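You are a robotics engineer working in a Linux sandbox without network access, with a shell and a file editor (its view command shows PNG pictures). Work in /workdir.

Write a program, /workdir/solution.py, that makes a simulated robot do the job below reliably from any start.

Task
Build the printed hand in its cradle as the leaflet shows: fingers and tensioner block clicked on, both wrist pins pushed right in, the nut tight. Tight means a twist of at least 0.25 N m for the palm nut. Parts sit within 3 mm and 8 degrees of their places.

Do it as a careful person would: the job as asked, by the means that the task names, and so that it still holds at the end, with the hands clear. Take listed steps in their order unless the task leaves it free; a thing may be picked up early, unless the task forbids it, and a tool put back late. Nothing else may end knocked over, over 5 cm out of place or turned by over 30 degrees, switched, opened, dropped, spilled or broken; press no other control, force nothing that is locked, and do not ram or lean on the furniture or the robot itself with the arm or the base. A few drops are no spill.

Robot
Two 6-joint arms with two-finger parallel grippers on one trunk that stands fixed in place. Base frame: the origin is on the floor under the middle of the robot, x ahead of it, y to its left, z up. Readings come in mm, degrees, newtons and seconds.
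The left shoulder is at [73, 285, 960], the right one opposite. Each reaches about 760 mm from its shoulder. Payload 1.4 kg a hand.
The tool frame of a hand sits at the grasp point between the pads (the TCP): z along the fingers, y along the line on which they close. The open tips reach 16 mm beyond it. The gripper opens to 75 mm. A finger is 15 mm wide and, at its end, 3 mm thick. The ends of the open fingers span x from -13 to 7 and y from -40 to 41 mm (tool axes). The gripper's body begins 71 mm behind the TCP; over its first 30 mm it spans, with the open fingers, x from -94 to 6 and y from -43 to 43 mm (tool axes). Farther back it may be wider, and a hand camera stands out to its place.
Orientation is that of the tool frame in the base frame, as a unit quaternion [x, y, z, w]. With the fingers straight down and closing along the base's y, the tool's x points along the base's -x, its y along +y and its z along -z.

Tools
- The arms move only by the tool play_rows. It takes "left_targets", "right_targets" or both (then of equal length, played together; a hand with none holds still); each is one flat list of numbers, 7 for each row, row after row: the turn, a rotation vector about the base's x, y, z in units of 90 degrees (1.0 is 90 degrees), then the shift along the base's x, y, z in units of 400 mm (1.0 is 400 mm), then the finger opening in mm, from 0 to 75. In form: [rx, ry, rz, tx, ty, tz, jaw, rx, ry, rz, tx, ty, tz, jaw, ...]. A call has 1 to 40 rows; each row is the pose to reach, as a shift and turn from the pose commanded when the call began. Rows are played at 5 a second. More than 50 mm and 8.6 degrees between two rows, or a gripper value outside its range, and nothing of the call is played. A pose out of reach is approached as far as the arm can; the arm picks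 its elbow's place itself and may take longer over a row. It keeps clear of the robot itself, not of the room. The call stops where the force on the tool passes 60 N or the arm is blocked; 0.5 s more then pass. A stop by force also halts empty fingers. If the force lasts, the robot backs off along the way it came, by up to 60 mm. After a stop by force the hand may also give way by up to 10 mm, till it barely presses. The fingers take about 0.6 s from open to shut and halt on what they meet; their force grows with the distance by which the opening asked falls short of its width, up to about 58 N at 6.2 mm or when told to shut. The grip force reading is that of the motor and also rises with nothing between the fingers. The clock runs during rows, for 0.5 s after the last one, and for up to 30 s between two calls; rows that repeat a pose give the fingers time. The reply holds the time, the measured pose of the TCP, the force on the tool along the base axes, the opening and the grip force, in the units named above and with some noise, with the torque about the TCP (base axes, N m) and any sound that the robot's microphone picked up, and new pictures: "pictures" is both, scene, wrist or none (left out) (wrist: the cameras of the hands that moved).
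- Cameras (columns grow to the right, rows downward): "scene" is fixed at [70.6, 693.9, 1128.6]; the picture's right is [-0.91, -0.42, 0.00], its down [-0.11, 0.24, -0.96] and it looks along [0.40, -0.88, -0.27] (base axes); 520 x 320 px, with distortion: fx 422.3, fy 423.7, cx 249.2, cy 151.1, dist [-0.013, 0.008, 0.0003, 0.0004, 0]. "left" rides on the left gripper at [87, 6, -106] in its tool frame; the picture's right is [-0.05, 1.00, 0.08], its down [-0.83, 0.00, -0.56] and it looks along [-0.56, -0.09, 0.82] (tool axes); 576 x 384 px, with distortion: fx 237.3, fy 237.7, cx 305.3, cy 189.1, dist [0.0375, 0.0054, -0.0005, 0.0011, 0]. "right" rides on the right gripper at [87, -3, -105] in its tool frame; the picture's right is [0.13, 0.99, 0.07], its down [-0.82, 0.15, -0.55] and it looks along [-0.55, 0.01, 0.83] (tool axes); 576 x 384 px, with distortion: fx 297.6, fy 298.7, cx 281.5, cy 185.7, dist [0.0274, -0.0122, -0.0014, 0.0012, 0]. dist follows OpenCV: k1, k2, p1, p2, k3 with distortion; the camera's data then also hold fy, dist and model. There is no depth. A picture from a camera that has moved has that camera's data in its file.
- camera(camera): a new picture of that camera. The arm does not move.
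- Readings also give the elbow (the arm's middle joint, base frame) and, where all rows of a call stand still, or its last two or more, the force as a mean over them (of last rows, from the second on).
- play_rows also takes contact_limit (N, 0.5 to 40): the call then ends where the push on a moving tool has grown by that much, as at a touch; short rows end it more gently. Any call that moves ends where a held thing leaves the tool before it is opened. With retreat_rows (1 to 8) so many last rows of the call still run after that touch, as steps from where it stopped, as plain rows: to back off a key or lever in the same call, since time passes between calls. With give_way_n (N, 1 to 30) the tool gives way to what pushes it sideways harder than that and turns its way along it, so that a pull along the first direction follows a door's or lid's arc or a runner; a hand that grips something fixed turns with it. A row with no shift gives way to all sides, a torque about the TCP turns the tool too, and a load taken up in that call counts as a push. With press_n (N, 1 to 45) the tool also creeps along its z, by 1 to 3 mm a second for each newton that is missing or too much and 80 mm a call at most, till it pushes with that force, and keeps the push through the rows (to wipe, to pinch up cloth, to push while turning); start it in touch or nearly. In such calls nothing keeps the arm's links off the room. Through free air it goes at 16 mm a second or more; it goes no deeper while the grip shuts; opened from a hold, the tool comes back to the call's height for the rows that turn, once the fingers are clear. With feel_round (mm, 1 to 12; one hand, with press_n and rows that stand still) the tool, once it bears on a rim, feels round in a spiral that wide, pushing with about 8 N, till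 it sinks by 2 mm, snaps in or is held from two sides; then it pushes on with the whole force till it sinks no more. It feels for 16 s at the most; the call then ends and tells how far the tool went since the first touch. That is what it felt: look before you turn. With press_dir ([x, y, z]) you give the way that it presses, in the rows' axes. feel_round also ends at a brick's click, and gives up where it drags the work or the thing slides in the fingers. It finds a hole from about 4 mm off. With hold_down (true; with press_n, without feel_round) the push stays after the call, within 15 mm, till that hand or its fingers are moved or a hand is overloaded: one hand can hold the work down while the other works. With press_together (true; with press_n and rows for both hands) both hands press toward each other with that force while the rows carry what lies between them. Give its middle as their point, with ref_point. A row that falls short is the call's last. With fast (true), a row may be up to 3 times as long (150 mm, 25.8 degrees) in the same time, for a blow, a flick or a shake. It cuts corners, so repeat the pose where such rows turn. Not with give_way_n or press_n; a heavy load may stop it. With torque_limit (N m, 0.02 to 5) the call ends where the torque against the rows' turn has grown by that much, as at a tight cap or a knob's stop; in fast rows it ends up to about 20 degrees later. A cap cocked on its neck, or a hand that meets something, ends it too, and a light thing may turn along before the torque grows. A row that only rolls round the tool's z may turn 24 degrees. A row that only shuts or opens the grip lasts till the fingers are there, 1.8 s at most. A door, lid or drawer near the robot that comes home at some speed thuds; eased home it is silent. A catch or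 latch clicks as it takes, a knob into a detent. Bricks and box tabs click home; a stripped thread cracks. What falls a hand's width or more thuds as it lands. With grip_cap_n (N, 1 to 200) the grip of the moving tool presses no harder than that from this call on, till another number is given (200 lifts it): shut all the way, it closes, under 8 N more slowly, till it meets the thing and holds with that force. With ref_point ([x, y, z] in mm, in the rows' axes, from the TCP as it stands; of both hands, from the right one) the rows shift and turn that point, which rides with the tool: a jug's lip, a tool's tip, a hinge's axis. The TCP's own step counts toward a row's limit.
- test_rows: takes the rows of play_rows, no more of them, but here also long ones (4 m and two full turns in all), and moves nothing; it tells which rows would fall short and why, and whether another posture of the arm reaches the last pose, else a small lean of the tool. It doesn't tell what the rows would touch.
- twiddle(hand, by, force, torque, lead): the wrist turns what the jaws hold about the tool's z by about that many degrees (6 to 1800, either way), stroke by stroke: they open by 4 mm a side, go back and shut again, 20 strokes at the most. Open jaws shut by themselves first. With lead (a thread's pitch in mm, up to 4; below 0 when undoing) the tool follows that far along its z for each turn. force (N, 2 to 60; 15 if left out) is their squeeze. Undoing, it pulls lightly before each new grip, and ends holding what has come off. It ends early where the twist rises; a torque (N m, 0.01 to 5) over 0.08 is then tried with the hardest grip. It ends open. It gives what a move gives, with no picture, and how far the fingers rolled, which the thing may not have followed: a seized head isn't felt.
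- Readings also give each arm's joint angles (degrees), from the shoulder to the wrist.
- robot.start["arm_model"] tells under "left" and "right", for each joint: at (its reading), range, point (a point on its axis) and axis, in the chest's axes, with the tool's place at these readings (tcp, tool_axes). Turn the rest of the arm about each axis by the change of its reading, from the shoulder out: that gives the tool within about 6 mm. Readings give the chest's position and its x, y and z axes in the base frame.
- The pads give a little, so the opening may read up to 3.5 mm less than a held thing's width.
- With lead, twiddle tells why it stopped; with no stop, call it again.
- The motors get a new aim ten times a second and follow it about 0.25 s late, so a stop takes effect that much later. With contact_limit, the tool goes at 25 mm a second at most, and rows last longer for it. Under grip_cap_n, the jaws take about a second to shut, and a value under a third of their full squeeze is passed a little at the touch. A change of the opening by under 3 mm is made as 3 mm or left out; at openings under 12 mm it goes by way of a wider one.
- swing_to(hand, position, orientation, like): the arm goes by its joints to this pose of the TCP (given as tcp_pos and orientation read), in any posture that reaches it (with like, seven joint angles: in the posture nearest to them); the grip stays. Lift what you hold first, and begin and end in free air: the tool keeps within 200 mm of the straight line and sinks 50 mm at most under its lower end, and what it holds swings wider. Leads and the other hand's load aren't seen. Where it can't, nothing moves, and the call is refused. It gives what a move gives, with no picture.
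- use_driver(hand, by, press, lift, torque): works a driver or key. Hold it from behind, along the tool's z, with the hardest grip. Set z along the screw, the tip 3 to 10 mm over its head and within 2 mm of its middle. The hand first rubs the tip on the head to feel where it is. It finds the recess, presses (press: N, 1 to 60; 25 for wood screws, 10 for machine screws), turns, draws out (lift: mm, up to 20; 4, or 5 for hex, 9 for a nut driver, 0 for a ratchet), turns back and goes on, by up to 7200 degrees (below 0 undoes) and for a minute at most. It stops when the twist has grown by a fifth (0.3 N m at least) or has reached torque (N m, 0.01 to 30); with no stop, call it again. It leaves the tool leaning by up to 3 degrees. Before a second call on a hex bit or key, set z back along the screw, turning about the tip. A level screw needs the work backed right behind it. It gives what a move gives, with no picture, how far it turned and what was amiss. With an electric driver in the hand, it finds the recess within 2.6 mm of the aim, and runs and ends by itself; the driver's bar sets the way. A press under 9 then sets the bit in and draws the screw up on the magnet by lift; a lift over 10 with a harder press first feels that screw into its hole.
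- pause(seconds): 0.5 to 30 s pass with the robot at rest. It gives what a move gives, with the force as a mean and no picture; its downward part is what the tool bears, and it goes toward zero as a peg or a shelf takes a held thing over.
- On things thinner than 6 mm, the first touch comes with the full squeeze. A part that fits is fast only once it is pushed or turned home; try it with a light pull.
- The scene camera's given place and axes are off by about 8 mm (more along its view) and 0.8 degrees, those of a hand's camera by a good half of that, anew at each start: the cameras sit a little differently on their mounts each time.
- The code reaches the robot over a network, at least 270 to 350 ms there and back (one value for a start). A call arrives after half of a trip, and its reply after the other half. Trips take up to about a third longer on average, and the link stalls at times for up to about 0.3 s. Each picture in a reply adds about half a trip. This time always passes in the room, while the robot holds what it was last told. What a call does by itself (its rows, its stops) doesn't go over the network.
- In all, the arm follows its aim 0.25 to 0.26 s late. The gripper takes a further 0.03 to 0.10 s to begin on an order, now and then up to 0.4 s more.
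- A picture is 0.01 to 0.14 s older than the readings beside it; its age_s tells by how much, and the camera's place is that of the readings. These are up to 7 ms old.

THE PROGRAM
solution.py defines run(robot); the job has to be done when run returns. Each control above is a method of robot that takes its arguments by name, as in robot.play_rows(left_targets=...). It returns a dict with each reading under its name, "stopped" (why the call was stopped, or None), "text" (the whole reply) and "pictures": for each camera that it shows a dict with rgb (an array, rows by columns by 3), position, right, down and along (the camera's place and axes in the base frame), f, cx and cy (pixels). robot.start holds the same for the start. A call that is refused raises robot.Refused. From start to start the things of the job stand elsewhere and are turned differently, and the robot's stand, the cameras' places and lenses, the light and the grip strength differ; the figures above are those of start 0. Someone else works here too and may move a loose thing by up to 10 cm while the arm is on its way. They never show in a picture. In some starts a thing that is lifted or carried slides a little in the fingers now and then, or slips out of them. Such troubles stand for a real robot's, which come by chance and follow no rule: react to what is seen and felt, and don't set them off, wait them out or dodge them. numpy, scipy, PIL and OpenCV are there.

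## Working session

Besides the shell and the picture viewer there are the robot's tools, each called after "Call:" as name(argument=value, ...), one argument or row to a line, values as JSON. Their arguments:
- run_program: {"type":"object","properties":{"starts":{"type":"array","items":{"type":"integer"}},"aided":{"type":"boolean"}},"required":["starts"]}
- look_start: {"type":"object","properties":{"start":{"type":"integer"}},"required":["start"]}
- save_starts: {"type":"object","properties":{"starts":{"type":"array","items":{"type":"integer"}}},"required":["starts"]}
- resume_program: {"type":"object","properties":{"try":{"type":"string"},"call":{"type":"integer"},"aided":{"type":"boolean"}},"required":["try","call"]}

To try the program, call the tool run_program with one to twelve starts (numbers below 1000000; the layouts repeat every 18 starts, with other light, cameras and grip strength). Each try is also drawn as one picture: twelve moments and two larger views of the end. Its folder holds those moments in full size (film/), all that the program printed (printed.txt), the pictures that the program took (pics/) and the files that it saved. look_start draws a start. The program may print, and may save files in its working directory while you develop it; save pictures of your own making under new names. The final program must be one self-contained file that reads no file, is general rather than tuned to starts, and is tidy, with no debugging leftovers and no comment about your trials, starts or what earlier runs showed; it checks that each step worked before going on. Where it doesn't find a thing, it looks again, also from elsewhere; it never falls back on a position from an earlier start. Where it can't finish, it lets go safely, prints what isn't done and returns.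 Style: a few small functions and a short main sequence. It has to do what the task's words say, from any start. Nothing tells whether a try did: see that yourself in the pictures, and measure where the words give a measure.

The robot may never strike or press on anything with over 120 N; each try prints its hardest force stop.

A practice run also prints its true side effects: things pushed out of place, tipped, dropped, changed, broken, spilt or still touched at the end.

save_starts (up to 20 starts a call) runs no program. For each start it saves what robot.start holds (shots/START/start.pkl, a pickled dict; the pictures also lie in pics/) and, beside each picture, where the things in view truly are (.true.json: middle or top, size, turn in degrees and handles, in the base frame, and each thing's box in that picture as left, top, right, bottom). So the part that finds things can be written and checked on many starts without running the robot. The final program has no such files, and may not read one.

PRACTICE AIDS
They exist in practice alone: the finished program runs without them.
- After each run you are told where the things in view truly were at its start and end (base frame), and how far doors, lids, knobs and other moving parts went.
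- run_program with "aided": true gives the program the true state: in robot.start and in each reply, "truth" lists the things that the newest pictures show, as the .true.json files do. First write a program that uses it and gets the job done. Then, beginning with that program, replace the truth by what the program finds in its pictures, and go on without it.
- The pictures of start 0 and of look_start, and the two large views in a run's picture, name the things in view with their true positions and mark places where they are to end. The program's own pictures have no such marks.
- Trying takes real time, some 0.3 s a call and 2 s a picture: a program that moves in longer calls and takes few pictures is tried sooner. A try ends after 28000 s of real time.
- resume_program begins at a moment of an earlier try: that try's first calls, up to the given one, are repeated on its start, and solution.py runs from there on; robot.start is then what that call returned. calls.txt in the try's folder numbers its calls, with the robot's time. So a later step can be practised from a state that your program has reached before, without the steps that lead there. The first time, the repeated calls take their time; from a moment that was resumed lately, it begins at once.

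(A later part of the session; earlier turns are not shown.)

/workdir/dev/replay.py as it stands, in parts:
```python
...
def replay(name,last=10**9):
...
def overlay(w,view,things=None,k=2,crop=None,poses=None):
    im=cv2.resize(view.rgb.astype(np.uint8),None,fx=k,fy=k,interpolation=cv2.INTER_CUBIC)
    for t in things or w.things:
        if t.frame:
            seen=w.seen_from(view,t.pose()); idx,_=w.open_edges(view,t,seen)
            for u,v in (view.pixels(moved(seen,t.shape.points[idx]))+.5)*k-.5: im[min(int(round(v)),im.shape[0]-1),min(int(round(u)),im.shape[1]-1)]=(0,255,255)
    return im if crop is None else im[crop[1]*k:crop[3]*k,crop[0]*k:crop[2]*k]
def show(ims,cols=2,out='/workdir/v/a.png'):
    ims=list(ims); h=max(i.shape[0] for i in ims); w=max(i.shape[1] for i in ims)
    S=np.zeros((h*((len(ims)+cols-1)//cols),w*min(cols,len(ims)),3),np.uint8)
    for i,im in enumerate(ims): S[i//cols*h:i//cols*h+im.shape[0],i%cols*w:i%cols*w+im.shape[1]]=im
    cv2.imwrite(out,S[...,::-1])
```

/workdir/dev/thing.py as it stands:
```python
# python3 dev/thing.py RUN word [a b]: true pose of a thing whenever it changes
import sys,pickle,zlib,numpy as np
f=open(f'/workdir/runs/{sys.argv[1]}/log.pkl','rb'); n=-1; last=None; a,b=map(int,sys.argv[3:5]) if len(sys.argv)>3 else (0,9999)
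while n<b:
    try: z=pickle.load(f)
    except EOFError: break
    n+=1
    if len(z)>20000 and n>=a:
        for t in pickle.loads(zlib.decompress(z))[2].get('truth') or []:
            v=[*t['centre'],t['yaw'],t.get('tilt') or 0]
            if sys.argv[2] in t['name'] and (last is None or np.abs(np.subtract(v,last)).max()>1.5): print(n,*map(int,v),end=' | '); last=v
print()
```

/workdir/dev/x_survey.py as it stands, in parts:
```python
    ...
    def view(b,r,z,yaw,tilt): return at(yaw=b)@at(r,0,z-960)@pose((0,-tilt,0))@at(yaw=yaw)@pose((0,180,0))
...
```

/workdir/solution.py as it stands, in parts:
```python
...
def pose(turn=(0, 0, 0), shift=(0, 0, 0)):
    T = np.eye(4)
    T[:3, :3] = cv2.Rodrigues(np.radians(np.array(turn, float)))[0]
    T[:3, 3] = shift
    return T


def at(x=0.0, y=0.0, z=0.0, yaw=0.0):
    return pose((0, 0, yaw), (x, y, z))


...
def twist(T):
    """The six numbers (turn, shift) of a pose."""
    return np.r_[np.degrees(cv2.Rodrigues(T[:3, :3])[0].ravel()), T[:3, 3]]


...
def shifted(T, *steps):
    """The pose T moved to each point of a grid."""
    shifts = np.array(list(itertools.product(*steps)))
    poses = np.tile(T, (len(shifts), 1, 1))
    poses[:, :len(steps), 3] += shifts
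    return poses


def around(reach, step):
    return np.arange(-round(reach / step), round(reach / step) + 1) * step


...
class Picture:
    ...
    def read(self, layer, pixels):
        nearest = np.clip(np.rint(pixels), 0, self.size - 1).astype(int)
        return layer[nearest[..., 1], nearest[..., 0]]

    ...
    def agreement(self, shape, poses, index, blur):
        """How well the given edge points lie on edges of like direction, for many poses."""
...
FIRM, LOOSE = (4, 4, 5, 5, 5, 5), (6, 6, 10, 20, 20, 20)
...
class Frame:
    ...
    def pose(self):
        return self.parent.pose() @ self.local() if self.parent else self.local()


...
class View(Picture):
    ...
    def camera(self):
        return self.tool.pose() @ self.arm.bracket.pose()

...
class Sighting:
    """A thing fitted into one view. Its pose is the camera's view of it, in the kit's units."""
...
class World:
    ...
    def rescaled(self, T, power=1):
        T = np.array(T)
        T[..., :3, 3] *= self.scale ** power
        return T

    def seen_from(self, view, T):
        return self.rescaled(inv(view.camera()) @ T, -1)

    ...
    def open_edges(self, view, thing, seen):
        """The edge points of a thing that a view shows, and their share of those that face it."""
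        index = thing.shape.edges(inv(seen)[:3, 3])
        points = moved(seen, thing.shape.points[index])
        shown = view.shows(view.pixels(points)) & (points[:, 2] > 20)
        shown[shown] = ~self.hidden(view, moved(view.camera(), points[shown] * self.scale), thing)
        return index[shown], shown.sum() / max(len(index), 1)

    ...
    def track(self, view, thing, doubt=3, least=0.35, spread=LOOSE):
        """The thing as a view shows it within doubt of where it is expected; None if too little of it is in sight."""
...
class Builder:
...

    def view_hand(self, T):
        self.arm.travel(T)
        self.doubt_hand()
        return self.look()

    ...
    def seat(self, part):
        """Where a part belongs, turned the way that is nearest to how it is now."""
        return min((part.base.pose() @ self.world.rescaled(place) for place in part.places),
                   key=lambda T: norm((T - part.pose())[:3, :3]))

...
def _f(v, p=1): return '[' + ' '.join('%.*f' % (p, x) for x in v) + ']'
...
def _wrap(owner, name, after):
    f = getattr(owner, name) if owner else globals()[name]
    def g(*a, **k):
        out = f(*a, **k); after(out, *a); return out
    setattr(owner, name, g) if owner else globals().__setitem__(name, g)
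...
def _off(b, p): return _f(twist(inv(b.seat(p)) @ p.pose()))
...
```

```bash
cd /workdir && grep -n "" runs/041_start138/log.txt | sed -n '/PLAN red tip/,$p' | head -110 | cut -c1-170
```

```text
67:#240 t=75 PLAN red tip at [272 -192 744 -70 0] right cost 8 w 16 lean 29  
68:  #243 confirm True e=0.76 c=0.69 lat 0.5 ray -0.9 rot 1.3 | true [1.1 -1.1 -0.7] -170 0
69:  #246 confirm True e=0.79 c=0.72 lat 0.2 ray -0.8 rot 0.6 | true [0.9 -0.9 -0.6] -170 0
70:  #251 hold w=15.0 e=0.69 c=0.61 lat 0.8 ray -1.3 rot 1.2 [-0.5 0.1 -0.9 -0.0 0.1 -0.5] | true [1.0 -0.3 0.2] -170 0
71:  #254 hold w=15.0 e=0.71 c=0.57 lat 0.2 ray 0.8 rot 0.5 [-0.2 -0.2 -0.9 -0.1 0.3 -0.5] | true [0.2 -1.7 -1.4] -86 1
72:  #257 hold w=15.0 e=0.69 c=0.59 lat 0.0 ray 1.1 rot 0.3 [-0.2 -0.3 -0.8 -0.1 0.3 -0.5] | true [0.7 -1.2 -0.5] -85 2
73:  #271 hold w=15.0 e=0.71 c=0.51 lat 0.0 ray 0.6 rot 0.4 [-0.2 -0.3 -0.8 -0.1 0.3 -0.4] | true [0.2 -0.5 -0.6] -86 1
74:  #271 LOWER red tip [0.2 0.5 -0.2 0.7 -0.0 0.9] base [0.4 -0.1 -0.1 0.7 -0.1 0.3]
75:      #272 press 12 [-5 -2 9] [0.06 -0.13 0.02] [0.4 0.7 -0.2 3.1 0.0 0.3] 
76:      #273 press 22 [-2 0 18] [0.08 -0.34 -0.01] [0.4 1.8 -0.2 7.0 -1.1 1.7] 
77:  #278 RESULT red tip e=0.64 c=0.85 lat 2.8 ray -1.3 rot 0.9 [-0.1 0.1 0.0 1.3 0.0 0.1] | true [-1.5 -1.6 0.7] -85 0
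78:  #278 BRIDGE right [9] [25 60 45 47 5 5]
79:      #287 press 15 [0 -0 17] [0.07 -0.16 -0.06] [0.1 0.8 -0.3 3.7 -0.8 1.1] 
80:      #288 press 25 [-1 0 22] [0.08 -0.25 0.01] [0.2 1.3 -0.1 8.4 -2.1 2.7] 
81:      #289 press 35 [-10 -5 29] [0.08 -0.33 0.03] [0.1 1.3 -0.3 12.0 -0.1 7.7] 
82:      #290 press 45 [-15 -5 39] [0.09 -0.46 -0.02] [0.3 1.3 -0.1 11.6 -2.0 9.0] 
83:      #291 press 45 [-12 -6 38] [0.05 -0.39 0.00] [0.3 1.1 -0.3 11.2 -0.8 9.5] 
84:      #292 press 45 [-10 -4 38] [0.07 -0.37 -0.04] [0.3 0.9 -0.2 10.1 -0.7 10.0] 
85:      #293 press 45 [-11 -5 37] [0.07 -0.34 -0.03] [0.2 0.7 -0.2 9.7 -0.5 10.2] 
86:      #294 press 45 [-12 -5 37] [0.09 -0.38 -0.04] [0.3 0.5 -0.2 9.1 -0.6 11.1] 
87:      #295 press 58 [-12 -5 42] [0.06 -0.44 -0.04] [0.2 0.5 -0.3 8.8 -0.4 11.7] 
88:    #296 play_rows F=[-7.1, -3.8, 1.3] w=9.6 stopped in row 4 (right hand): the arm was blocked (hand on something outside); the commanded pose is now the measured one
89:      #297 press 58 [6 3 -1] [0.02 0.01 -0.04] [0.4 -2.6 0.0 -7.8 0.1 4.1] 
90:  #299 BRIDGED red tip 0/13 
91:  #299 BRIDGE left [71] [-32 59 52 29 30 34]
92:      #314 press 15 [2 -1 14] [-0.22 0.46 0.09] [1.8 0.8 -3.5 7.3 -10.9 -0.7] 
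93:      #315 press 25 [1 0 22] [-0.24 0.82 -0.02] [0.7 -0.1 -3.0 10.3 -3.8 9.2] 
94:      #316 press 35 [0 2 25] [-0.31 0.98 -0.11] [0.7 -0.1 -3.2 11.6 -3.4 10.0] 
95:      #317 press 45 [1 1 24] [-0.34 1.03 -0.09] [0.6 -0.2 -3.1 11.6 -3.5 9.9] 
96:      #318 press 45 [-2 0 24] [-0.32 0.92 -0.05] [0.0 -0.0 -3.0 13.7 -1.3 10.1] 
97:      #319 press 45 [-4 1 24] [-0.18 0.52 0.02] [0.1 -0.1 -2.6 15.0 0.3 12.5] 
98:      #320 press 45 [-4 1 25] [-0.11 0.44 0.03] [-0.8 -0.1 -1.2 15.4 1.4 14.0] 
99:      #321 press 45 [-4 -0 25] [-0.14 0.66 -0.02] [-1.6 0.0 -0.1 16.0 4.3 17.7] 
100:      #322 press 58 [2 -2 22] [-0.35 0.97 -0.09] [0.5 -1.8 -3.0 11.7 -1.2 15.4] 
101:      #323 press 58 [-1 0 22] [-0.37 0.86 -0.09] [-0.2 -1.1 -2.5 12.9 0.4 15.2] 
102:      #324 press 58 [-3 0 24] [-0.25 0.85 0.07] [-0.7 -0.4 -2.4 15.0 3.0 15.8] 
103:      #325 press 58 [-5 0 24] [-0.22 0.32 0.04] [-1.3 0.0 -1.1 15.6 4.0 16.6] 
104:      #326 press 58 [-5 -0 26] [-0.12 0.45 -0.05] [-1.7 0.3 0.1 15.3 5.3 17.7] 
105:  #328 BRIDGED red tip 0/13 
106:  #328 BRIDGE left [44] [-30 63 43 34 31 34]
107:      #340 press 15 [6 -3 11] [-0.15 0.38 -0.05] [0.4 0.4 -1.5 5.1 -3.9 1.1] 
108:      #341 press 25 [-0 1 20] [-0.16 0.57 -0.04] [0.6 0.6 -1.8 9.6 -4.1 5.6] 
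109:      #342 press 35 [0 0 23] [-0.06 0.79 0.00] [-0.0 0.3 -1.6 12.4 -1.8 10.6] 
110:      #343 press 45 [-1 0 24] [-0.16 0.81 -0.07] [0.1 0.5 -1.7 12.3 -1.5 11.2] 
111:      #344 press 45 [-4 0 24] [-0.06 0.72 -0.03] [-1.0 0.4 -0.9 13.3 0.2 12.5] 
112:      #345 press 45 [-3 -0 26] [-0.06 0.70 0.02] [-1.4 0.9 -0.6 14.2 1.8 15.1] 
113:      #346 press 45 [-4 -0 26] [-0.03 0.75 -0.01] [-2.2 1.1 -0.0 14.0 3.8 16.4] 
114:      #347 press 45 [-4 -1 25] [0.07 0.65 0.03] [-2.8 0.9 0.7 13.9 6.0 18.0] 
115:      #348 press 58 [2 -2 22] [-0.10 0.86 -0.07] [-0.8 -0.7 -1.4 12.3 1.6 16.4] 
116:      #349 press 58 [-2 -0 22] [-0.11 0.71 -0.07] [-1.5 -0.2 -0.5 13.1 2.9 16.5] 
117:      #350 press 58 [-3 -0 24] [-0.03 0.78 0.00] [-2.4 0.3 0.2 13.5 4.2 17.3] 
118:      #351 press 58 [-0 -2 24] [-0.07 0.75 -0.15] [-2.9 0.6 0.5 14.3 5.7 18.0] 
119:      #352 press 58 [-4 -1 24] [0.05 0.79 0.04] [-3.4 1.0 0.9 13.7 8.1 18.8] 
120:  #354 BRIDGED red tip 0/13 
121:red tip: it did not click
122:#363 t=81 PLAN red tip at [568 -55 762 17 1] right cost 14 w 16 lean 29  
123:  #365 confirm False e=0.26 c=0.11 lat 9.1 ray 2.9 rot 2.5 | true [4.0 10.7 2.3] -86 3
124:  #368 confirm True e=0.48 c=0.53 lat 11.0 ray -1.4 rot 4.9 | true [-1.1 -1.2 1.4] -85 3
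125:  #377 confirm True e=0.65 c=0.70 lat 0.4 ray -3.8 rot 2.9 | true [0.4 -0.3 0.7] -85 3
126:  #379 confirm True e=0.73 c=0.69 lat 1.1 ray -2.9 rot 0.4 | true [1.5 0.2 0.4] -85 3
127:  #387 hold w=15.4 e=0.73 c=0.58 lat 0.2 ray 1.2 rot 1.3 [0.6 -0.7 -0.5 0.9 0.2 0.3] | true [1.8 0.6 -1.2] -85 4
128:  #389 hold w=15.4 e=0.76 c=0.47 lat 0.0 ray 1.2 rot 0.2 [0.7 -0.7 -0.3 0.8 0.2 0.4] | true [2.0 -0.2 -1.2] -81 2
129:  #392 hold w=15.4 e=0.75 c=0.63 lat 0.1 ray 1.1 rot 0.5 [0.5 -0.8 -0.4 0.8 0.3 0.5] | true [1.6 -0.2 -1.1] -81 1
130:  #405 hold w=15.0 e=0.81 c=0.64 lat 0.2 ray 0.1 rot 1.1 [0.2 -0.7 -0.6 0.8 0.3 0.5] | true [1.6 -0.6 -1.4] -84 1
131:  #405 LOWER red tip [-0.0 0.4 -0.1 -2.0 -0.9 2.5] base [0.7 0.3 -0.3 1.4 0.2 -0.0]
132:      #406 press 12 [1 1 16] [0.09 -0.43 0.01] [0.4 0.4 -0.3 1.6 -1.0 0.9] 
133:      #407 press 22 [0 0 19] [0.01 -0.16 -0.02] [0.5 0.9 -0.4 6.1 -1.7 2.1] 
134:  #412 RESULT red tip e=0.44 c=0.82 lat 1.5 ray -0.4 rot 1.6 [0.0 0.0 0.9 0.7 -0.2 0.1] | true [-1.6 0.2 0.6] -74 0
135:  #412 BRIDGE right [9] [26 61 44 47 5 5]
136:      #425 press 15 [2 0 13] [0.14 -0.13 0.01] [0.3 0.9 -0.0 4.8 -1.7 0.3] 
137:      #426 press 25 [-3 -1 22] [0.20 -0.24 0.01] [0.2 1.4 -0.2 9.4 -1.2 2.0] 
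138:      #427 press 35 [-7 -3 32] [0.25 -0.26 0.05] [0.1 1.7 -0.3 12.6 -0.2 6.7] 
139:      #428 press 45 [-14 -6 39] [0.29 -0.33 -0.01] [0.1 1.2 0.0 12.6 -1.8 8.2] 
140:      #429 press 45 [-14 -6 39] [0.29 -0.34 0.04] [0.1 1.2 0.0 12.0 -1.2 8.6] 
141:      #430 press 45 [-13 -7 38] [0.38 -0.34 0.07] [0.0 1.1 0.0 11.5 -0.7 9.1] 
142:      #431 press 45 [-12 -7 38] [0.34 -0.36 0.06] [-0.2 0.8 -0.0 10.8 -0.6 9.5] 
143:      #432 press 45 [-12 -6 37] [0.28 -0.37 -0.03] [-0.2 0.7 0.1 10.1 -0.6 9.8] 
144:      #433 press 58 [-10 -4 42] [0.38 -0.41 0.01] [-0.2 0.6 -0.0 9.9 0.1 10.7] 
145:      #434 press 58 [-18 -7 42] [0.40 -0.50 0.05] [-0.2 0.5 -0.0 9.6 0.8 11.4] 
146:    #435 play_rows F=[-7.0, -3.4, 0.8] w=9.3 stopped in row 4 (right hand): the arm was blocked (hand on something outside); the commanded pose is now the measured on
147:      #436 press 58 [-5 -2 1] [0.03 0.01 0.03] [-0.6 -2.2 0.3 -5.4 2.1 3.2] 
148:  #438 BRIDGED red tip 0/13 
149:  #438 BRIDGE left [72] [-31 59 51 29 30 34]
150:      #453 press 15 [5 -1 13] [-0.24 0.56 0.01] [1.3 0.6 -2.9 5.5 -6.2 -0.0] 
151:      #454 press 25 [-1 2 20] [-0.23 0.67 -0.03] [1.3 0.9 -3.4 7.4 -6.4 2.1] 
152:      #455 press 35 [0 1 26] [-0.14 0.67 0.02] [-0.1 1.0 -2.6 15.8 -1.3 7.8] 
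153:      #456 press 45 [-4 3 25] [-0.06 0.32 0.09] [-0.1 1.1 -2.8 16.0 -0.9 7.6] 
154:      #457 press 45 [-4 3 26] [0.04 0.02 0.17] [-0.9 1.9 -1.5 18.1 1.9 7.7] 
155:      #458 press 45 [-7 3 26] [0.16 -0.41 0.21] [-1.5 2.8 -0.3 21.3 2.3 9.6] 
156:      #459 press 45 [-8 2 28] [0.24 -0.73 0.25] [-2.1 3.5 0.6 23.4 3.1 11.0] 
157:      #460 press 45 [-9 2 28] [0.30 -0.66 0.17] [-2.9 4.0 1.3 23.7 4.4 11.4] 
158:      #461 press 58 [-0 1 26] [-0.15 0.56 -0.12] [-0.1 1.1 -2.0 15.8 0.4 8.2] 
159:      #462 press 58 [-6 3 25] [-0.03 -0.22 0.14] [-0.9 1.5 -1.3 17.9 3.1 8.6] 
160:      #463 press 58 [-6 2 26] [0.12 -0.35 0.21] [-1.7 2.0 -0.1 18.8 4.3 9.2] 
161:      #464 press 58 [-9 3 26] [0.20 -0.58 0.19] [-2.2 2.9 0.9 22.6 5.1 12.0] 
162:      #465 press 58 [-8 3 28] [0.23 -0.63 0.16] [-3.0 3.7 1.6 23.0 6.7 12.6] 
163:  #467 BRIDGED red tip 0/13 
164:  #467 BRIDGE left [45] [-31 60 50 30 31 34]
165:      #475 press 15 [6 -2 13] [-0.10 0.36 -0.04] [0.8 0.7 -1.1 7.1 -5.3 1.4] 
166:      #476 press 25 [-4 2 22] [-0.05 -0.14 0.04] [0.9 1.6 -0.9 10.9 -4.0 4.8] 
167:      #477 press 35 [-7 2 28] [-0.23 0.19 -0.25] [0.8 1.6 -1.1 17.7 -4.6 10.5] 
168:      #478 press 45 [-6 3 26] [-0.22 0.21 -0.15] [0.8 1.5 -1.1 16.8 -4.3 10.3] 
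169:      #479 press 45 [-9 3 28] [-0.09 -0.36 0.06] [-0.0 2.1 0.0 17.8 -2.5 11.2] 
170:      #480 press 45 [-9 2 28] [-0.03 -0.33 -0.01] [-1.0 2.7 0.8 17.8 -1.0 11.8] 
171:      #481 press 45 [-9 3 30] [0.02 -0.49 0.03] [-1.7 3.2 1.4 17.0 0.8 12.6] 
172:      #482 press 45 [-10 3 29] [0.05 -0.40 0.04] [-2.7 3.4 2.3 16.0 3.1 13.3] 
173:      #483 press 58 [-1 1 28] [-0.31 0.81 -0.17] [-0.0 1.0 -2.4 13.8 -0.9 9.3] 
174:      #484 press 58 [-5 1 27] [-0.29 0.66 -0.07] [-0.5 1.6 -2.0 16.8 0.5 10.9] 
175:      #485 press 58 [-5 2 26] [-0.30 0.73 -0.01] [-0.9 1.9 -2.2 18.1 1.9 11.7] 
176:      #486 press 58 [-5 1 28] [-0.29 0.79 -0.04] [-1.4 1.9 -2.0 18.9 3.8 12.4] 
```

```bash
cd /workdir && for d in $(ls -d runs/0[34]*_start{12,30,48,66,84,138,156} 2>/dev/null); do echo $d; python3 dev/brief.py $(basename $d) | cut -c1-700; done; grep BRIDGED runs/040_start138/log.txt
```

```text
runs/030_start48
48:  | 42 palm++L. | 121 glLLLLLLBs. | 241 yl+LBs. | 309 ol?+sL. | 353 rl+Ls. | 404 plLs. | 440 gtLs. | 475 yt+Ls. | 523 ot+LsL. | 591 rtLs. | 630 ptLs. | 665 tb+L. | 718 cover <he grip missed>?+ <he grip missed>?+ <he grip missed>?++L. | 842 nut+LLLwwwwwwwwww. | 1089 cuff+L. | 1144 fwp+LLL. f1.8t f-0.5 | 1250 swp+L. f2.5 s1.5t f-0.2 s1.8t f0.0 s0.0 | 1343 tb?+?LBs. f0.2 s0.2
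runs/040_start138
138:  | 57 palm++L. | 135 glLBsB. | 187 yl+sL. | 243 olLBsB. | 286 rl+Ls. | 338 plLs. | 372 gtLLBsB. | 435 yt+LBsB. | 504 ot+sL. | 549 rtLBBBB < did not click>+LBBBB < did not click>+LBBBB < did not click>+LBsB. | 912 ptLBsB. | 970 tb+L. | 1020 cover <he grip missed>? <not be reached> <not be reached> <not be reached> <not be reached> FAIL | 1058 nut+Lwwwwwwwwww. | 1255 cuff+L. | 1313 fwp+L. f-0.8 | 1373 swp+L. f2.5 s0.8t f-0.2 s1.0 | 1445 tbLBsB. f0.2 s1.8t f0.5 s-0.2
runs/041_start138
138:  | 57 palm++L. | 135 rl+LBsB. | 202 plLs. | 240 rtLBbBBBBB < did not click>+?LBbBBBBB < did not click> | 498 palmL. | 536 rt?? <he grip missed>?++LLLLLL < did not go in>+LLLLLL < did not go in> FAIL | 815 ptLBsB. | 869 palm | 891 tb ENOUGH Error
runs/041_start156
156:  | 41 palm++D <e measured one>?+?+L. | 151 rl+Ls. | 201 plLBsB. | 255 rtLs. | 287 ptLs. | 325 palm | 341 tb+ < in its cradle> | 393 palmL. | 432 tbLLLLLL. | 539 cover+L.ttt
  #187 BRIDGED green link 5/13 snap
  #286 BRIDGED orange link 5/13 snap
  #435 BRIDGED green tip 6/13 snap
  #504 BRIDGED yellow tip 5/13 snap
  #612 BRIDGED red tip 0/13 
  #635 BRIDGED red tip 0/13 
  #708 BRIDGED red tip 0/13 
  #731 BRIDGED red tip 0/13 
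  #806 BRIDGED red tip 0/13 
  #831 BRIDGED red tip 0/13 
  #912 BRIDGED red tip 13/13 snap
  #970 BRIDGED purple tip 6/13 snap
  #1483 BRIDGED tensioner block 1/13 snap
```

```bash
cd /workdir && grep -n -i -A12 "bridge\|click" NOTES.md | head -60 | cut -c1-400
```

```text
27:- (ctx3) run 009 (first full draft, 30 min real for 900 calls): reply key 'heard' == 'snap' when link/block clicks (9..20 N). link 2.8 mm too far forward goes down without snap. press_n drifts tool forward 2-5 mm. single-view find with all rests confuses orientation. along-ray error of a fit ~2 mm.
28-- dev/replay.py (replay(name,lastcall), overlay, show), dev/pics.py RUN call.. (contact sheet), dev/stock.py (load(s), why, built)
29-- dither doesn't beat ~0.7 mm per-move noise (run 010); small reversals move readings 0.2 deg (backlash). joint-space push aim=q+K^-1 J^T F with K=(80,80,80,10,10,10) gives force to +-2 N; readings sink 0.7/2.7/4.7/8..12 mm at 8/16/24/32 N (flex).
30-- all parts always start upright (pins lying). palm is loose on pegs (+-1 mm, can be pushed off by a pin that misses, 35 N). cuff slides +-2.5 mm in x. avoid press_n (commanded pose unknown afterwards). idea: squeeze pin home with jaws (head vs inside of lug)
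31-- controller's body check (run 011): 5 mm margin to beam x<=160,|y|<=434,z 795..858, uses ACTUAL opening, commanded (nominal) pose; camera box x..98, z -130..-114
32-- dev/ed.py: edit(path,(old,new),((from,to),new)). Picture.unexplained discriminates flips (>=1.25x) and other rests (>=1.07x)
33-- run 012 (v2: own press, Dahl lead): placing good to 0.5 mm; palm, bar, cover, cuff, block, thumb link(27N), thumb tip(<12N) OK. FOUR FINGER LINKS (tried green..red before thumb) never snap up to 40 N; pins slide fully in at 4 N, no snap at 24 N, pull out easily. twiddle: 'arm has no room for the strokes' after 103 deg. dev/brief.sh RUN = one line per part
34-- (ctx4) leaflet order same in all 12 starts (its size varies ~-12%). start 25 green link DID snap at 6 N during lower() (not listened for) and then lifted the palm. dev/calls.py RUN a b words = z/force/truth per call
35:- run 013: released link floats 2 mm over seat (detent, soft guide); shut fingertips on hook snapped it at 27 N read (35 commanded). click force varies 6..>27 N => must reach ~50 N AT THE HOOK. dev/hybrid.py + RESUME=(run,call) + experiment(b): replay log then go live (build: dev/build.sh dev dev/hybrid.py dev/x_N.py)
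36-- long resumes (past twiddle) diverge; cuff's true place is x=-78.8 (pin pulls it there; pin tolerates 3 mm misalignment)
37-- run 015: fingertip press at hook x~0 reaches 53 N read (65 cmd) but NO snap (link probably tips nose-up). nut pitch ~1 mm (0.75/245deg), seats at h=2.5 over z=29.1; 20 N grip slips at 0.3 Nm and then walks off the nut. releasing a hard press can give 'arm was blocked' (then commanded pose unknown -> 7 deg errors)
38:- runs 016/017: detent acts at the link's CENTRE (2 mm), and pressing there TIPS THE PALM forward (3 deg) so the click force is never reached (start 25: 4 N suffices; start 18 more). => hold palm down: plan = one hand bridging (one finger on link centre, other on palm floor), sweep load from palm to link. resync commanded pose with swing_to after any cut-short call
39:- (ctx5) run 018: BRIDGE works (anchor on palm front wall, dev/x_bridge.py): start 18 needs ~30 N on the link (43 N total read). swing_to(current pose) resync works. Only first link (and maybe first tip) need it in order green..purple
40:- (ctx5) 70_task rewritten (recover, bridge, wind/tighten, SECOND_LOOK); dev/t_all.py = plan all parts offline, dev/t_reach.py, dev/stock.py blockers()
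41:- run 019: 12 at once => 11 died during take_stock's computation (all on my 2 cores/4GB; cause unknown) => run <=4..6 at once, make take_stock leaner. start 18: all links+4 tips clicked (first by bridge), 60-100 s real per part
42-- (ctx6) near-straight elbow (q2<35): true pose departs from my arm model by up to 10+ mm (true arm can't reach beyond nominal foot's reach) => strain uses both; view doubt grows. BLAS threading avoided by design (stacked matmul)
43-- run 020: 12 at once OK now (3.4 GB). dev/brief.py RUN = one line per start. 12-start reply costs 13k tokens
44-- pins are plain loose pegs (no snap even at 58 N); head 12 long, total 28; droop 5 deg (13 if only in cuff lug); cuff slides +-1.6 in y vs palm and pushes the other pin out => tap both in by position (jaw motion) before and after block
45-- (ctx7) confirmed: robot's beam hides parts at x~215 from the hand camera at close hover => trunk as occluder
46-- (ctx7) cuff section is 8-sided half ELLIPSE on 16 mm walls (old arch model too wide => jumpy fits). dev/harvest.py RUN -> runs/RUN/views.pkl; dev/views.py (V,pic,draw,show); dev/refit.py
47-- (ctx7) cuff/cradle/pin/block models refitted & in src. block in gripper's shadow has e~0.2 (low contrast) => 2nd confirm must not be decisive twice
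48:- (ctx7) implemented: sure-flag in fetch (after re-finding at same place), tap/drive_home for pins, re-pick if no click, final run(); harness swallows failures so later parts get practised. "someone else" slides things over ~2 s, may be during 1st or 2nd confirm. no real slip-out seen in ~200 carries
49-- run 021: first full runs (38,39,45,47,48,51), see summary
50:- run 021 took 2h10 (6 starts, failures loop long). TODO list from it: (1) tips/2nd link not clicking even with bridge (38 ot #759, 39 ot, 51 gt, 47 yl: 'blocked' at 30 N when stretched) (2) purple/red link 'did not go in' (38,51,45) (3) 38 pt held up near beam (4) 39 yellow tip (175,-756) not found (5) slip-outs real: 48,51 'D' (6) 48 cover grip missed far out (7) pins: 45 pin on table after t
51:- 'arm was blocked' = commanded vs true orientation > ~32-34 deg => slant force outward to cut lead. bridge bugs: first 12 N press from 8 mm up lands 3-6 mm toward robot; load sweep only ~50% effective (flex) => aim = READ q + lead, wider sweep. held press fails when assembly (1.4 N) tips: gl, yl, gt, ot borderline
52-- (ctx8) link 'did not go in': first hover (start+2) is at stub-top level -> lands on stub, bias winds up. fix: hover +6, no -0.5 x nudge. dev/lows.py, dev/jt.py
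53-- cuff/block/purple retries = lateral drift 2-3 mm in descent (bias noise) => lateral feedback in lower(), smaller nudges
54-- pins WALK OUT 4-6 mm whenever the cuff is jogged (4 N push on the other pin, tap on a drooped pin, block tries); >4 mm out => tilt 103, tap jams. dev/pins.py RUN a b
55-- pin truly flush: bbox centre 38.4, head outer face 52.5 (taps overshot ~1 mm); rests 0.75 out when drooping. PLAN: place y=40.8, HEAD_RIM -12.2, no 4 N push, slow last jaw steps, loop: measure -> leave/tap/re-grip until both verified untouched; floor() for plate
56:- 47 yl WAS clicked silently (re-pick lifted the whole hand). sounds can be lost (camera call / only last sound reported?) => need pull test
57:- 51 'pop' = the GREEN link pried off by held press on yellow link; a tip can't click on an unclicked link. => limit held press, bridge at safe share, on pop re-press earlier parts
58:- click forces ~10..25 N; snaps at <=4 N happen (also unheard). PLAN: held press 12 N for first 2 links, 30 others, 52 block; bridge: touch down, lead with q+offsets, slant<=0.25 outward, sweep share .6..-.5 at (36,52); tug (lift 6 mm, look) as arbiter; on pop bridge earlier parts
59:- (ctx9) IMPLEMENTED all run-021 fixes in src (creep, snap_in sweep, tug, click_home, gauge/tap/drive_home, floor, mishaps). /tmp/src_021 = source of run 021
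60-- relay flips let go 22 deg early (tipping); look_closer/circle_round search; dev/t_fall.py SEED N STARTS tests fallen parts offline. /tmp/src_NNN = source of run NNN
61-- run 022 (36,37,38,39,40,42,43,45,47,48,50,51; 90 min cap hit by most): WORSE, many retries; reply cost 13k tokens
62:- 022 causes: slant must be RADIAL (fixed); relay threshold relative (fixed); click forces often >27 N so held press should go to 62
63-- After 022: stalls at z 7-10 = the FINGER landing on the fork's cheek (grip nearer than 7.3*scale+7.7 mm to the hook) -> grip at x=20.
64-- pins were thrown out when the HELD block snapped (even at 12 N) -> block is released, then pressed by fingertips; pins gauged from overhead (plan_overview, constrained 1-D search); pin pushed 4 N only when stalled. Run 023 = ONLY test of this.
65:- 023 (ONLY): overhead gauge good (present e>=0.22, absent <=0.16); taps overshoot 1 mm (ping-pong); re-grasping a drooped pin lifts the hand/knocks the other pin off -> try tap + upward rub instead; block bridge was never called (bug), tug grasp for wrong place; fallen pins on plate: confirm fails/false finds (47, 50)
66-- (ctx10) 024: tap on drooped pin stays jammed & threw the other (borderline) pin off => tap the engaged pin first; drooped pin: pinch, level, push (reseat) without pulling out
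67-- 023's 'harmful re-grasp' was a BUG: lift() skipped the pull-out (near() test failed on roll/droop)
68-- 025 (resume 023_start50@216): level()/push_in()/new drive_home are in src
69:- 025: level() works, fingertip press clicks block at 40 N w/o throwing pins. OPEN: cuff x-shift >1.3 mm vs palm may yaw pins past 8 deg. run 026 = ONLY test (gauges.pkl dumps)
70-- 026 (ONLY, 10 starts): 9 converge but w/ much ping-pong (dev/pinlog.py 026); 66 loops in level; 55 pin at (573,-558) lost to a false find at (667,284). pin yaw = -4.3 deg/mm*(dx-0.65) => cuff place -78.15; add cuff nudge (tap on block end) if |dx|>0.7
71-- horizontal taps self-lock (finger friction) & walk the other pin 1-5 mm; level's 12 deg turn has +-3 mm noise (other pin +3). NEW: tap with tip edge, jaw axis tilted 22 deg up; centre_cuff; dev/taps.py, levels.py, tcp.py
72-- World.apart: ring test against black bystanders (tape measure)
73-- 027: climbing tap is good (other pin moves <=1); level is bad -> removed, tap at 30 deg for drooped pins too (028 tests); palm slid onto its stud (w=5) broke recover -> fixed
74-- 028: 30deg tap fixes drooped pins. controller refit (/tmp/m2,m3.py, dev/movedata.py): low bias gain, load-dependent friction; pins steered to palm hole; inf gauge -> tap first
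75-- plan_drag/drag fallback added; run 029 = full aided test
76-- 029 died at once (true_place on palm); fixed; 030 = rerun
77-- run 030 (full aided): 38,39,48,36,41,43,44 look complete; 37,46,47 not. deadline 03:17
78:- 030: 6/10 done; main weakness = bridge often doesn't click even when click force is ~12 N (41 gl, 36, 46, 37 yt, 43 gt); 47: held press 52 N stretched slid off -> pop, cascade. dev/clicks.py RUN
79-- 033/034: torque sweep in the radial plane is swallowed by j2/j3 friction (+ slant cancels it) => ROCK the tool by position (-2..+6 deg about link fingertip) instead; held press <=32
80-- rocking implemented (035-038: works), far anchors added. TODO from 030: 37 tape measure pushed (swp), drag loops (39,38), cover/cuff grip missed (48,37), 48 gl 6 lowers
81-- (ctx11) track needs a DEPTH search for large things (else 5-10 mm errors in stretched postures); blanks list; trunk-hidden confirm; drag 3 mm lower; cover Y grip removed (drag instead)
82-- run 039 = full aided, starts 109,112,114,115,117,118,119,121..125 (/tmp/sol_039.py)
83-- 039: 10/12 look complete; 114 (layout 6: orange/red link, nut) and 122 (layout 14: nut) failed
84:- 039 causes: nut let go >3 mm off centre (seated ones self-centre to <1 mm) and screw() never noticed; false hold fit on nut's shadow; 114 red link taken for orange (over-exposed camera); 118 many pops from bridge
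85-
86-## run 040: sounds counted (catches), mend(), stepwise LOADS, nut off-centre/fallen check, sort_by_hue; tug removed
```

```bash
cd /workdir && grep -n "" runs/041_start129/log.txt | sed -n '/PLAN red tip/,$p' | grep -v "hold w\|confirm" | head -100 | cut -c1-140 | awk '!/press/ || /SNAP|POP/ || NR%3==0'; python3 dev/thing.py 041_start129 "printed palm" | cut -c1-900
```

```text
46:#155 t=64 PLAN red tip at [393 -568 733 -60 1] right cost 2 w 14 lean 11  
53:  #176 LOWER red tip [0.3 -0.5 -0.4 0.5 0.3 0.4] base [0.2 -0.2 1.1 0.7 -0.3 -0.2]
54:      #177 press 12 [-0 -0 12] [-0.02 0.01 0.02] [-0.1 -0.0 0.0 0.9 0.6 1.5] 
56:  #183 RESULT red tip e=0.62 c=0.85 lat 1.5 ray -0.6 rot 2.8 [-0.1 0.1 1.5 1.4 -0.4 0.1] | true [-1.6 1.9 0.9] -91 0
57:  #183 BRIDGE right [9] [-1 44 76 54 -2 -13]
60:      #193 press 35 [1 -0 29] [-0.17 -0.08 0.06] [-0.3 1.2 -0.1 6.3 1.6 6.1] 
63:      #196 press 45 [2 0 37] [-0.21 -0.10 0.04] [-0.2 1.4 -0.1 7.4 1.4 7.6] 
66:      #199 press 58 [0 0 48] [-0.28 -0.26 0.04] [-0.1 1.6 0.0 8.7 1.4 8.4] 
69:      #202 press 58 [0 0 49] [-0.26 -0.25 0.00] [-0.1 1.6 -0.1 8.7 1.5 8.5] 
71:  #205 BRIDGED red tip 0/13 
72:  #205 BRIDGE right [66] [-6 36 89 55 8 73]
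73:    #214 play_rows F=[1.1, 2.1, 11.8] w=65.1 heard: pop
74:      #214 press 15 [1 2 12] [-0.01 0.26 -0.03] [0.6 -0.3 -0.2 0.2 -3.6 1.2] POP
75:      #215 press 25 [2 1 24] [-0.02 0.53 -0.05] [1.5 0.1 -0.4 1.2 -5.8 3.1] POP
76:      #216 press 35 [6 1 28] [-0.01 0.58 -0.04] [2.6 0.2 -0.5 2.5 -9.5 6.9] POP
77:      #217 press 45 [8 1 39] [-0.03 0.82 -0.01] [3.0 -0.0 -0.5 2.9 -10.5 7.8] POP
78:      #218 press 45 [5 1 37] [0.02 0.72 -0.06] [2.7 0.3 -0.5 3.1 -10.2 9.3] POP
79:      #219 press 45 [4 2 37] [0.00 0.39 -0.06] [2.9 -0.3 -0.6 3.4 -9.2 10.8] POP
80:      #220 press 45 [-4 0 36] [0.21 -1.57 -0.04] [2.2 -0.1 -0.4 3.1 -7.8 11.4] POP
81:      #221 press 45 [-4 0 36] [0.24 -1.46 -0.08] [1.8 0.2 -0.5 3.5 -7.2 11.1] POP
82:      #222 press 58 [13 2 52] [-0.05 1.22 -0.19] [3.2 -1.0 -0.5 2.3 -9.9 8.6] POP
83:      #223 press 58 [3 2 50] [-0.02 1.03 -0.06] [2.9 -0.7 -0.6 2.7 -10.2 10.1] POP
84:      #224 press 58 [2 1 50] [-0.01 0.13 -0.08] [2.9 -0.4 -0.6 2.6 -9.1 11.9] POP
85:      #225 press 58 [-5 1 48] [0.27 -1.99 -0.09] [2.2 -0.1 -0.5 2.8 -9.0 12.4] POP
86:      #226 press 58 [-6 0 50] [0.31 -2.10 -0.07] [1.9 0.2 -0.5 3.5 -8.2 12.3] POP
87:  #228 BRIDGED red tip 0/13 pop
88:  #228 BRIDGE right [40] [-6 39 85 57 8 72]
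90:      #238 press 25 [-2 0 25] [0.03 -0.43 -0.08] [0.6 -0.1 -0.0 -0.3 -2.7 1.7] 
93:      #241 press 45 [-3 -1 43] [0.23 -0.81 -0.09] [1.5 0.3 -0.2 3.1 -6.7 7.0] 
94:    #242 play_rows F=[-3.1, 0.2, 42.4] w=40.0 heard: snap
95:      #242 press 45 [-3 0 42] [0.19 -1.28 -0.07] [1.7 0.8 -0.2 3.6 -5.9 8.1] SNAP
96:  #244 BRIDGED red tip 6/13 snap
97:  #244 BRIDGE right [62] [-4 31 98 54 14 80]
99:      #254 press 25 [2 1 26] [-0.08 0.50 -0.08] [1.2 0.2 -0.3 0.7 -4.9 2.2] 
101:  #257 BRIDGED red link 0/3 
102:  #257 BRIDGE right [54] [-4 26 107 45 7 39]
105:      #266 press 35 [2 4 28] [-0.32 0.15 0.01] [1.7 1.8 -0.5 9.4 -4.4 3.7] 
107:  #269 BRIDGED purple link 0/4 
108:  #269 BRIDGE right [66] [-7 37 89 55 8 72]
111:      #279 press 35 [8 1 30] [-0.09 0.68 -0.09] [2.0 -0.0 -0.5 1.8 -7.9 5.0] 
114:      #282 press 45 [6 1 37] [-0.02 0.80 -0.05] [2.4 -0.6 -0.7 2.7 -7.8 8.5] 
117:      #285 press 58 [11 4 52] [-0.26 1.25 -0.27] [3.0 -1.3 -0.9 1.8 -8.6 6.6] 
119:  #288 BRIDGED red tip 0/10 
120:  #288 BRIDGE right [62] [-4 31 99 54 15 82]
123:      #298 press 35 [7 0 30] [-0.09 0.54 -0.11] [1.8 0.2 -0.7 1.5 -6.7 4.5] 
126:      #301 press 45 [5 0 36] [-0.03 0.72 -0.07] [2.1 0.3 -1.0 3.2 -6.5 7.7] 
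127:  #303 BRIDGED red link 0/6 
128:  #303 BRIDGE right [54] [-3 26 108 45 7 39]
129:      #319 press 15 [2 2 16] [-0.25 0.19 -0.05] [0.7 -0.3 -0.1 -0.0 -0.9 -0.3] 
132:      #322 press 45 [4 6 39] [-0.71 0.21 -0.01] [2.7 0.7 -0.7 8.4 -6.4 4.6] 
135:      #325 press 45 [-1 -2 39] [0.55 -0.77 0.02] [0.8 2.4 -0.9 9.7 -4.1 7.0] 
136:  #327 BRIDGED purple link 0/7 
137:  #327 BRIDGE right [65] [-6 36 90 55 8 73]
138:      #336 press 15 [5 0 14] [-0.24 0.42 0.01] [0.4 -0.3 -0.1 -0.5 -1.3 -0.1] 
141:      #339 press 45 [9 3 40] [-0.49 0.82 -0.08] [2.7 -1.3 -1.1 2.6 -9.9 6.4] 
144:      #342 press 45 [10 3 37] [-0.47 0.88 -0.08] [2.5 -1.3 -0.7 2.5 -7.1 11.3] 
147:      #345 press 58 [3 4 50] [-0.55 1.04 -0.14] [2.6 -2.3 -1.0 2.7 -8.3 9.0] 
150:      #348 press 58 [4 4 50] [-0.58 1.04 -0.12] [2.4 -1.9 -0.8 3.1 -7.6 13.8] 
151:  #350 BRIDGED red tip 0/13 
0 234 -111 749 -73 0 | 72 235 -110 807 -73 0 | 74 368 -345 821 -94 0 | 76 367 -345 781 -94 1 | 82 368 -343 768 -94 0 | 108 368 -344 770 -94 3 | 115 367 -344 768 -94 0 | 209 370 -348 773 -91 4 | 231 368 -349 773 -91 5 | 272 365 -349 773 -89 6 | 330 362 -346 773 -86 6 | 374 360 -346 773 -83 6 | 425 358 -345 773 -81 6 | 464 361 -344 773 -77 6 | 483 359 -338 774 -75 7 | 546 359 -336 773 -76 7 | 569 358 -339 774 -77 7 | 592 358 -338 773 -82 7 | 614 359 -336 773 -82 7 | 661 358 -340 773 -87 6 | 683 358 -337 774 -86 7 | 727 358 -340 773 -88 6 | 754 358 -336 773 -87 7 | 799 358 -339 773 -92 7 | 822 358 -336 773 -87 7 | 869 358 -339 773 -90 7 | 880 358 -340 830 -89 6 | 882 368 -345 821 -94 1 | 884 367 -345 782 -94 1 | 890 367 -344 768 -94 0 | 
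```

```bash
cd /workdir && cp solution.py /tmp/sol_041.py
cat /tmp/r1.py; cat dev/replay.py
```

```text
import sys,io
exec(open('/workdir/dev/replay.py').read().replace('/workdir/solution.py',sys.argv[1]))
OUT=sys.stdout; sys.stdout=io.StringIO(); ims=[]
name,lo,hi=sys.argv[2],int(sys.argv[3]),int(sys.argv[4])
def tr(out,w,v,t,*a):
    if LOG.n>=lo and out: print('   ',LOG.n,t.name,t.news,file=OUT)
_wrap(World,'track',tr)
def lk(out,b,*a):
    if LOG.n>=lo: print(LOG.n,'corr',_f(twist(out.tool.local())),'stretch %.2f'%out.stretch,_f(b.arm.q,0),'offs',_f(b.world.estimate.x[b.arm.offsets]),file=OUT); ims.append(overlay(b.world,out,k=1))
_wrap(Builder,'look',lk)
b=replay(name,hi); show(ims[-6:],3)
# offline replay of a logged run with the current solution.py (dev build). b=replay('008_start18', 38) stops before call 39.
import sys,pickle,json,zlib
exec(compile(open('/workdir/solution.py').read(),'solution.py','exec'))
class Stop(BaseException): pass
def records(name):
    f=open(f'/workdir/runs/{name}/log.pkl','rb')
    while True:
        try: yield pickle.loads(zlib.decompress(pickle.load(f)))
        except EOFError: return
class Replay:
    replay=1
    class Refused(Exception): pass
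    def __init__(s,name,last): s.it=records(name); s.start=next(s.it)[2]; s.n=0; s.last=last
    nxt=None; prev=None
    def peek(s):
        if s.nxt is None:
            try: s.nxt=next(s.it)
            except StopIteration: raise Stop()
        return s.nxt
    def take(s):
        out=s.peek(); s.nxt=None; s.n+=1; LOG.n=s.n-1
        if s.n>s.last: raise Stop()
        if out[0]!='camera': s.prev=out[2]
        return out[2]
    def __getattr__(s,name):
        def call(**kw):
            if name=='camera':
                while s.peek()[0]!='camera': B.arm.note(s.take())
                return s.take()
            nm,k,r=s.peek()
            if 'grip_cap_n' in kw:
                while nm=='play_rows' and 'grip_cap_n' not in k: B.arm.note(s.take()); nm,k,r=s.peek()
            if nm==name and ('grip_cap_n' in k)==('grip_cap_n' in kw): return s.take()
            LOG.n=s.n-1
            return {**(s.prev or s.start),'stopped':None}
        return call
_init=Builder.__init__
def _init2(b,r): globals()['B']=b; _init(b,r)
Builder.__init__=_init2
_plan0=plan
def replay(name,last=10**9):
    import re
    R={int(m[0]):list(map(float,m[1].split())) for m in re.findall(r'#(\d+) t=\d+ PLAN.*relay \[(.*)\]',open(f'/workdir/runs/{name}/log.txt').read())}
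    def plan2(*a):
        g,relay=_plan0(*a); r=R.get(LOG.n)
        if relay is not None and r and norm(relay[:2,3]-r[:2])>3: relay=at(*r[:2],0,r[3]-yaw_of(relay))@at(*-relay[:2,3])@relay
        return g,relay
    globals()['plan']=plan2
    try: run(Replay(name,last))
    except Stop: pass
    return B
def overlay(w,view,things=None,k=2,crop=None,poses=None):
    im=cv2.resize(view.rgb.astype(np.uint8),None,fx=k,fy=k,interpolation=cv2.INTER_CUBIC)
    for t in things or w.things:
        if t.frame:
            seen=w.seen_from(view,t.pose()); idx,_=w.open_edges(view,t,seen)
            for u,v in (view.pixels(moved(seen,t.shape.points[idx]))+.5)*k-.5: im[min(int(round(v)),im.shape[0]-1),min(int(round(u)),im.shape[1]-1)]=(0,255,255)
    return im if crop is None else im[crop[1]*k:crop[3]*k,crop[0]*k:crop[2]*k]
def show(ims,cols=2,out='/workdir/v/a.png'):
    ims=list(ims); h=max(i.shape[0] for i in ims); w=max(i.shape[1] for i in ims)
    S=np.zeros((h*((len(ims)+cols-1)//cols),w*min(cols,len(ims)),3),np.uint8)
    for i,im in enumerate(ims): S[i//cols*h:i//cols*h+im.shape[0],i%cols*w:i%cols*w+im.shape[1]]=im
    cv2.imwrite(out,S[...,::-1])
```

```bash
cd /workdir && cat > /tmp/r2.py <<'EOF'
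import sys,io
exec(open('/workdir/dev/replay.py').read().replace('/workdir/solution.py',sys.argv[1]))
OUT=sys.stdout; sys.stdout=io.StringIO(); ims=[]
name,lo,hi=sys.argv[2],int(sys.argv[3]),int(sys.argv[4])
def tr(out,w,v,t,*a):
    if LOG.n>=lo and t.name=='palm': print('   ',LOG.n,t.name,a[:2],t.news,file=OUT)
_wrap(World,'track',tr)
def ex(out,w,v,t,*a):
    if LOG.n>=lo and t.name=='palm': print(' EX',LOG.n,'%.2f %.2f'%(out.edges,out.colours),_f(twist(inv(B.seat(t))@v.camera()@w.rescaled(out.pose))),file=OUT)
_wrap(World,'examine',ex)
def lk(out,b,*a):
    if LOG.n>=lo: ims.append(overlay(b.world,out,k=1)); print('OV',LOG.n,_off(b,b.parts[0]),file=OUT)
_wrap(Builder,'overview',lk)
b=replay(name,hi); show(ims[-4:],2)
EOF
(python3 /tmp/r2.py /tmp/sol_041.py 041_start144 391 600 > /tmp/o144.txt; cp v/a.png v/b.png) & sleep 20; python3 /tmp/r2.py /tmp/sol_041.py 041_start126 399 520 | grep -v "^    4[4-9]"; wait; grep -B3 -A1 "EX\|OV" /tmp/o144.txt | head -50
```

```text
    399 palm (np.float64(4.0), 0.1) unseen
    401 palm (np.float64(4.0), 0.1) e=0.15 c=0.66 lat 4.8 ray 5.7 rot 0.8
    403 palm (np.float64(4.0), 0.1) e=0.16 c=0.51 lat 3.1 ray -6.6 rot 0.7
    403 palm (4, 0.1) e=0.13 c=0.53 lat 5.8 ray 3.5 rot 2.0
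    407 palm (np.float64(4.125193145066692), 0.1) unseen
    413 palm (np.float64(4.060047857734134), 0.1) unseen
    416 palm (np.float64(4.0), 0.1) e=0.15 c=0.60 lat 5.3 ray -6.0 rot 0.4
OV 416 [0.0 0.0 0.0 0.0 0.0 -0.0]
    416 palm (4, 0.1) e=0.15 c=0.65 lat 4.3 ray 6.3 rot 1.6
 EX 416 0.29 0.60 [0.1 -1.4 -5.6 14.0 -3.2 -1.5]
    419 palm (np.float64(4.0793762922443495), 0.1) unseen
    422 palm (np.float64(4.0), 0.1) unseen
    426 palm (np.float64(4.0), 0.1) unseen
    429 palm (np.float64(4.0), 0.1) e=0.19 c=0.59 lat 3.9 ray -7.0 rot 0.8
    431 palm (np.float64(4.0), 0.1) e=0.21 c=0.70 lat 1.8 ray 6.5 rot 1.0
    505 palm (np.float64(4.0), 0.1) e=0.13 c=0.45 lat 4.7 ray -5.4 rot 0.3
    510 palm (np.float64(4.0), 0.1) unseen
    516 palm (np.float64(4.0), 0.1) unseen
    519 palm (np.float64(4.0), 0.1) e=0.09 c=0.56 lat 1.8 ray -6.6 rot 1.3
OV 519 [-0.2 0.7 -0.1 -2.5 -0.7 -0.3]
    519 palm (4, 0.1) e=0.09 c=0.55 lat 1.3 ray -7.2 rot 0.7
 EX 519 0.22 0.65 [-0.3 -0.8 -16.1 18.1 0.5 -1.3]
    409 palm (np.float64(4.1333357512557205), 0.1) unseen
    415 palm (np.float64(4.000731386251548), 0.1) unseen
    417 palm (np.float64(4.0), 0.1) e=0.23 c=0.60 lat 3.7 ray 9.9 rot 0.8
OV 417 [0.3 -0.1 -1.1 4.2 -1.6 0.3]
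    417 palm (4, 0.1) e=0.26 c=0.62 lat 4.2 ray 3.2 rot 0.8
--
    444 palm (np.float64(4.0), 0.1) unseen
    450 palm (np.float64(4.0), 0.1) unseen
    452 palm (np.float64(4.0), 0.1) e=0.23 c=0.61 lat 4.9 ray 5.7 rot 0.9
OV 452 [0.0 0.6 -1.6 1.2 -0.8 -0.0]
    452 palm (4, 0.1) e=0.24 c=0.60 lat 3.3 ray 3.1 rot 2.3
 EX 452 0.14 0.59 [0.1 -0.2 3.0 10.0 -3.3 0.1]
    454 palm (np.float64(4.40829749680515), 0.1) unseen
--
    564 palm (np.float64(4.108355821049143), 0.1) unseen
    570 palm (np.float64(4.090420493798822), 0.1) unseen
    572 palm (np.float64(4.0), 0.1) e=0.38 c=0.59 lat 5.0 ray -6.0 rot 3.7
OV 572 [1.0 0.4 -2.2 4.6 1.6 0.4]
    572 palm (4, 0.1) e=0.63 c=0.65 lat 3.6 ray -7.9 rot 3.2
```

```bash
cd /workdir && cat > /tmp/r3.py <<'EOF'
import sys,io
exec(open('/workdir/dev/replay.py').read().replace('/workdir/solution.py',sys.argv[1]))
OUT=sys.stdout; sys.stdout=io.StringIO(); ims=[]
name,hi=sys.argv[2],int(sys.argv[3])
def wide(self,view,thing,doubt=20,least=0.1,spread=LOOSE):
    seen = self.seen_from(view, thing.pose())
    index, share = self.open_edges(view, thing, seen)
    if share<least: return None
    steps = around(doubt, 1.5)
    poses = np.vstack([shifted(seen@at(yaw=y), steps, steps, around(9, 3)) for y in around(16,4)])
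    seen = poses[view.agreement(thing.shape, poses, index[::len(index) // 200 + 1], 1.2).argmax()]
    index, share = self.open_edges(view, thing, seen)
    return Sighting(view, thing, seen, index, spread)
def lk(v,b,T):
    w,p=b.world,b.parts[0]; t=time.time(); n=w.track(v,p,4,0.1,FIRM); who=sys._getframe(2).f_code.co_name
    s=wide(w,v,p) if who!='tap' else None
    tp=[(*map(int,t['centre']),int(t['yaw']),t['tilt']) for t in LOG.truth if t['name']=='printed palm']
    print(name,LOG.n,who,'narrow %.2f'%(n.edges if n else -1),*(['wide %.2f'%s.edges,_f(twist(inv(b.seat(p))@v.camera()@w.rescaled(s.pose)))] if s else []),tp,'%.1fs'%(time.time()-t),file=OUT)
_wrap(Builder,'view_hand',lk)
b=replay(name,hi)
EOF
(for a in "041_start144 600" "041_start129 330" "041_start138 520"; do python3 /tmp/r3.py /tmp/sol_041.py $a; done > /tmp/oa.txt 2>&1) & (python3 /tmp/r3.py /tmp/sol_041.py 041_start126 600; python3 /tmp/r3.py /tmp/sol_040.py 040_start138 2000) > /tmp/ob.txt 2>&1; wait; cat /tmp/oa.txt /tmp/ob.txt | cut -c5-
```

```text
Still running in the background as job /tmp/bash_jobs.1000/e2fc4519a912 (pid 4945).
```

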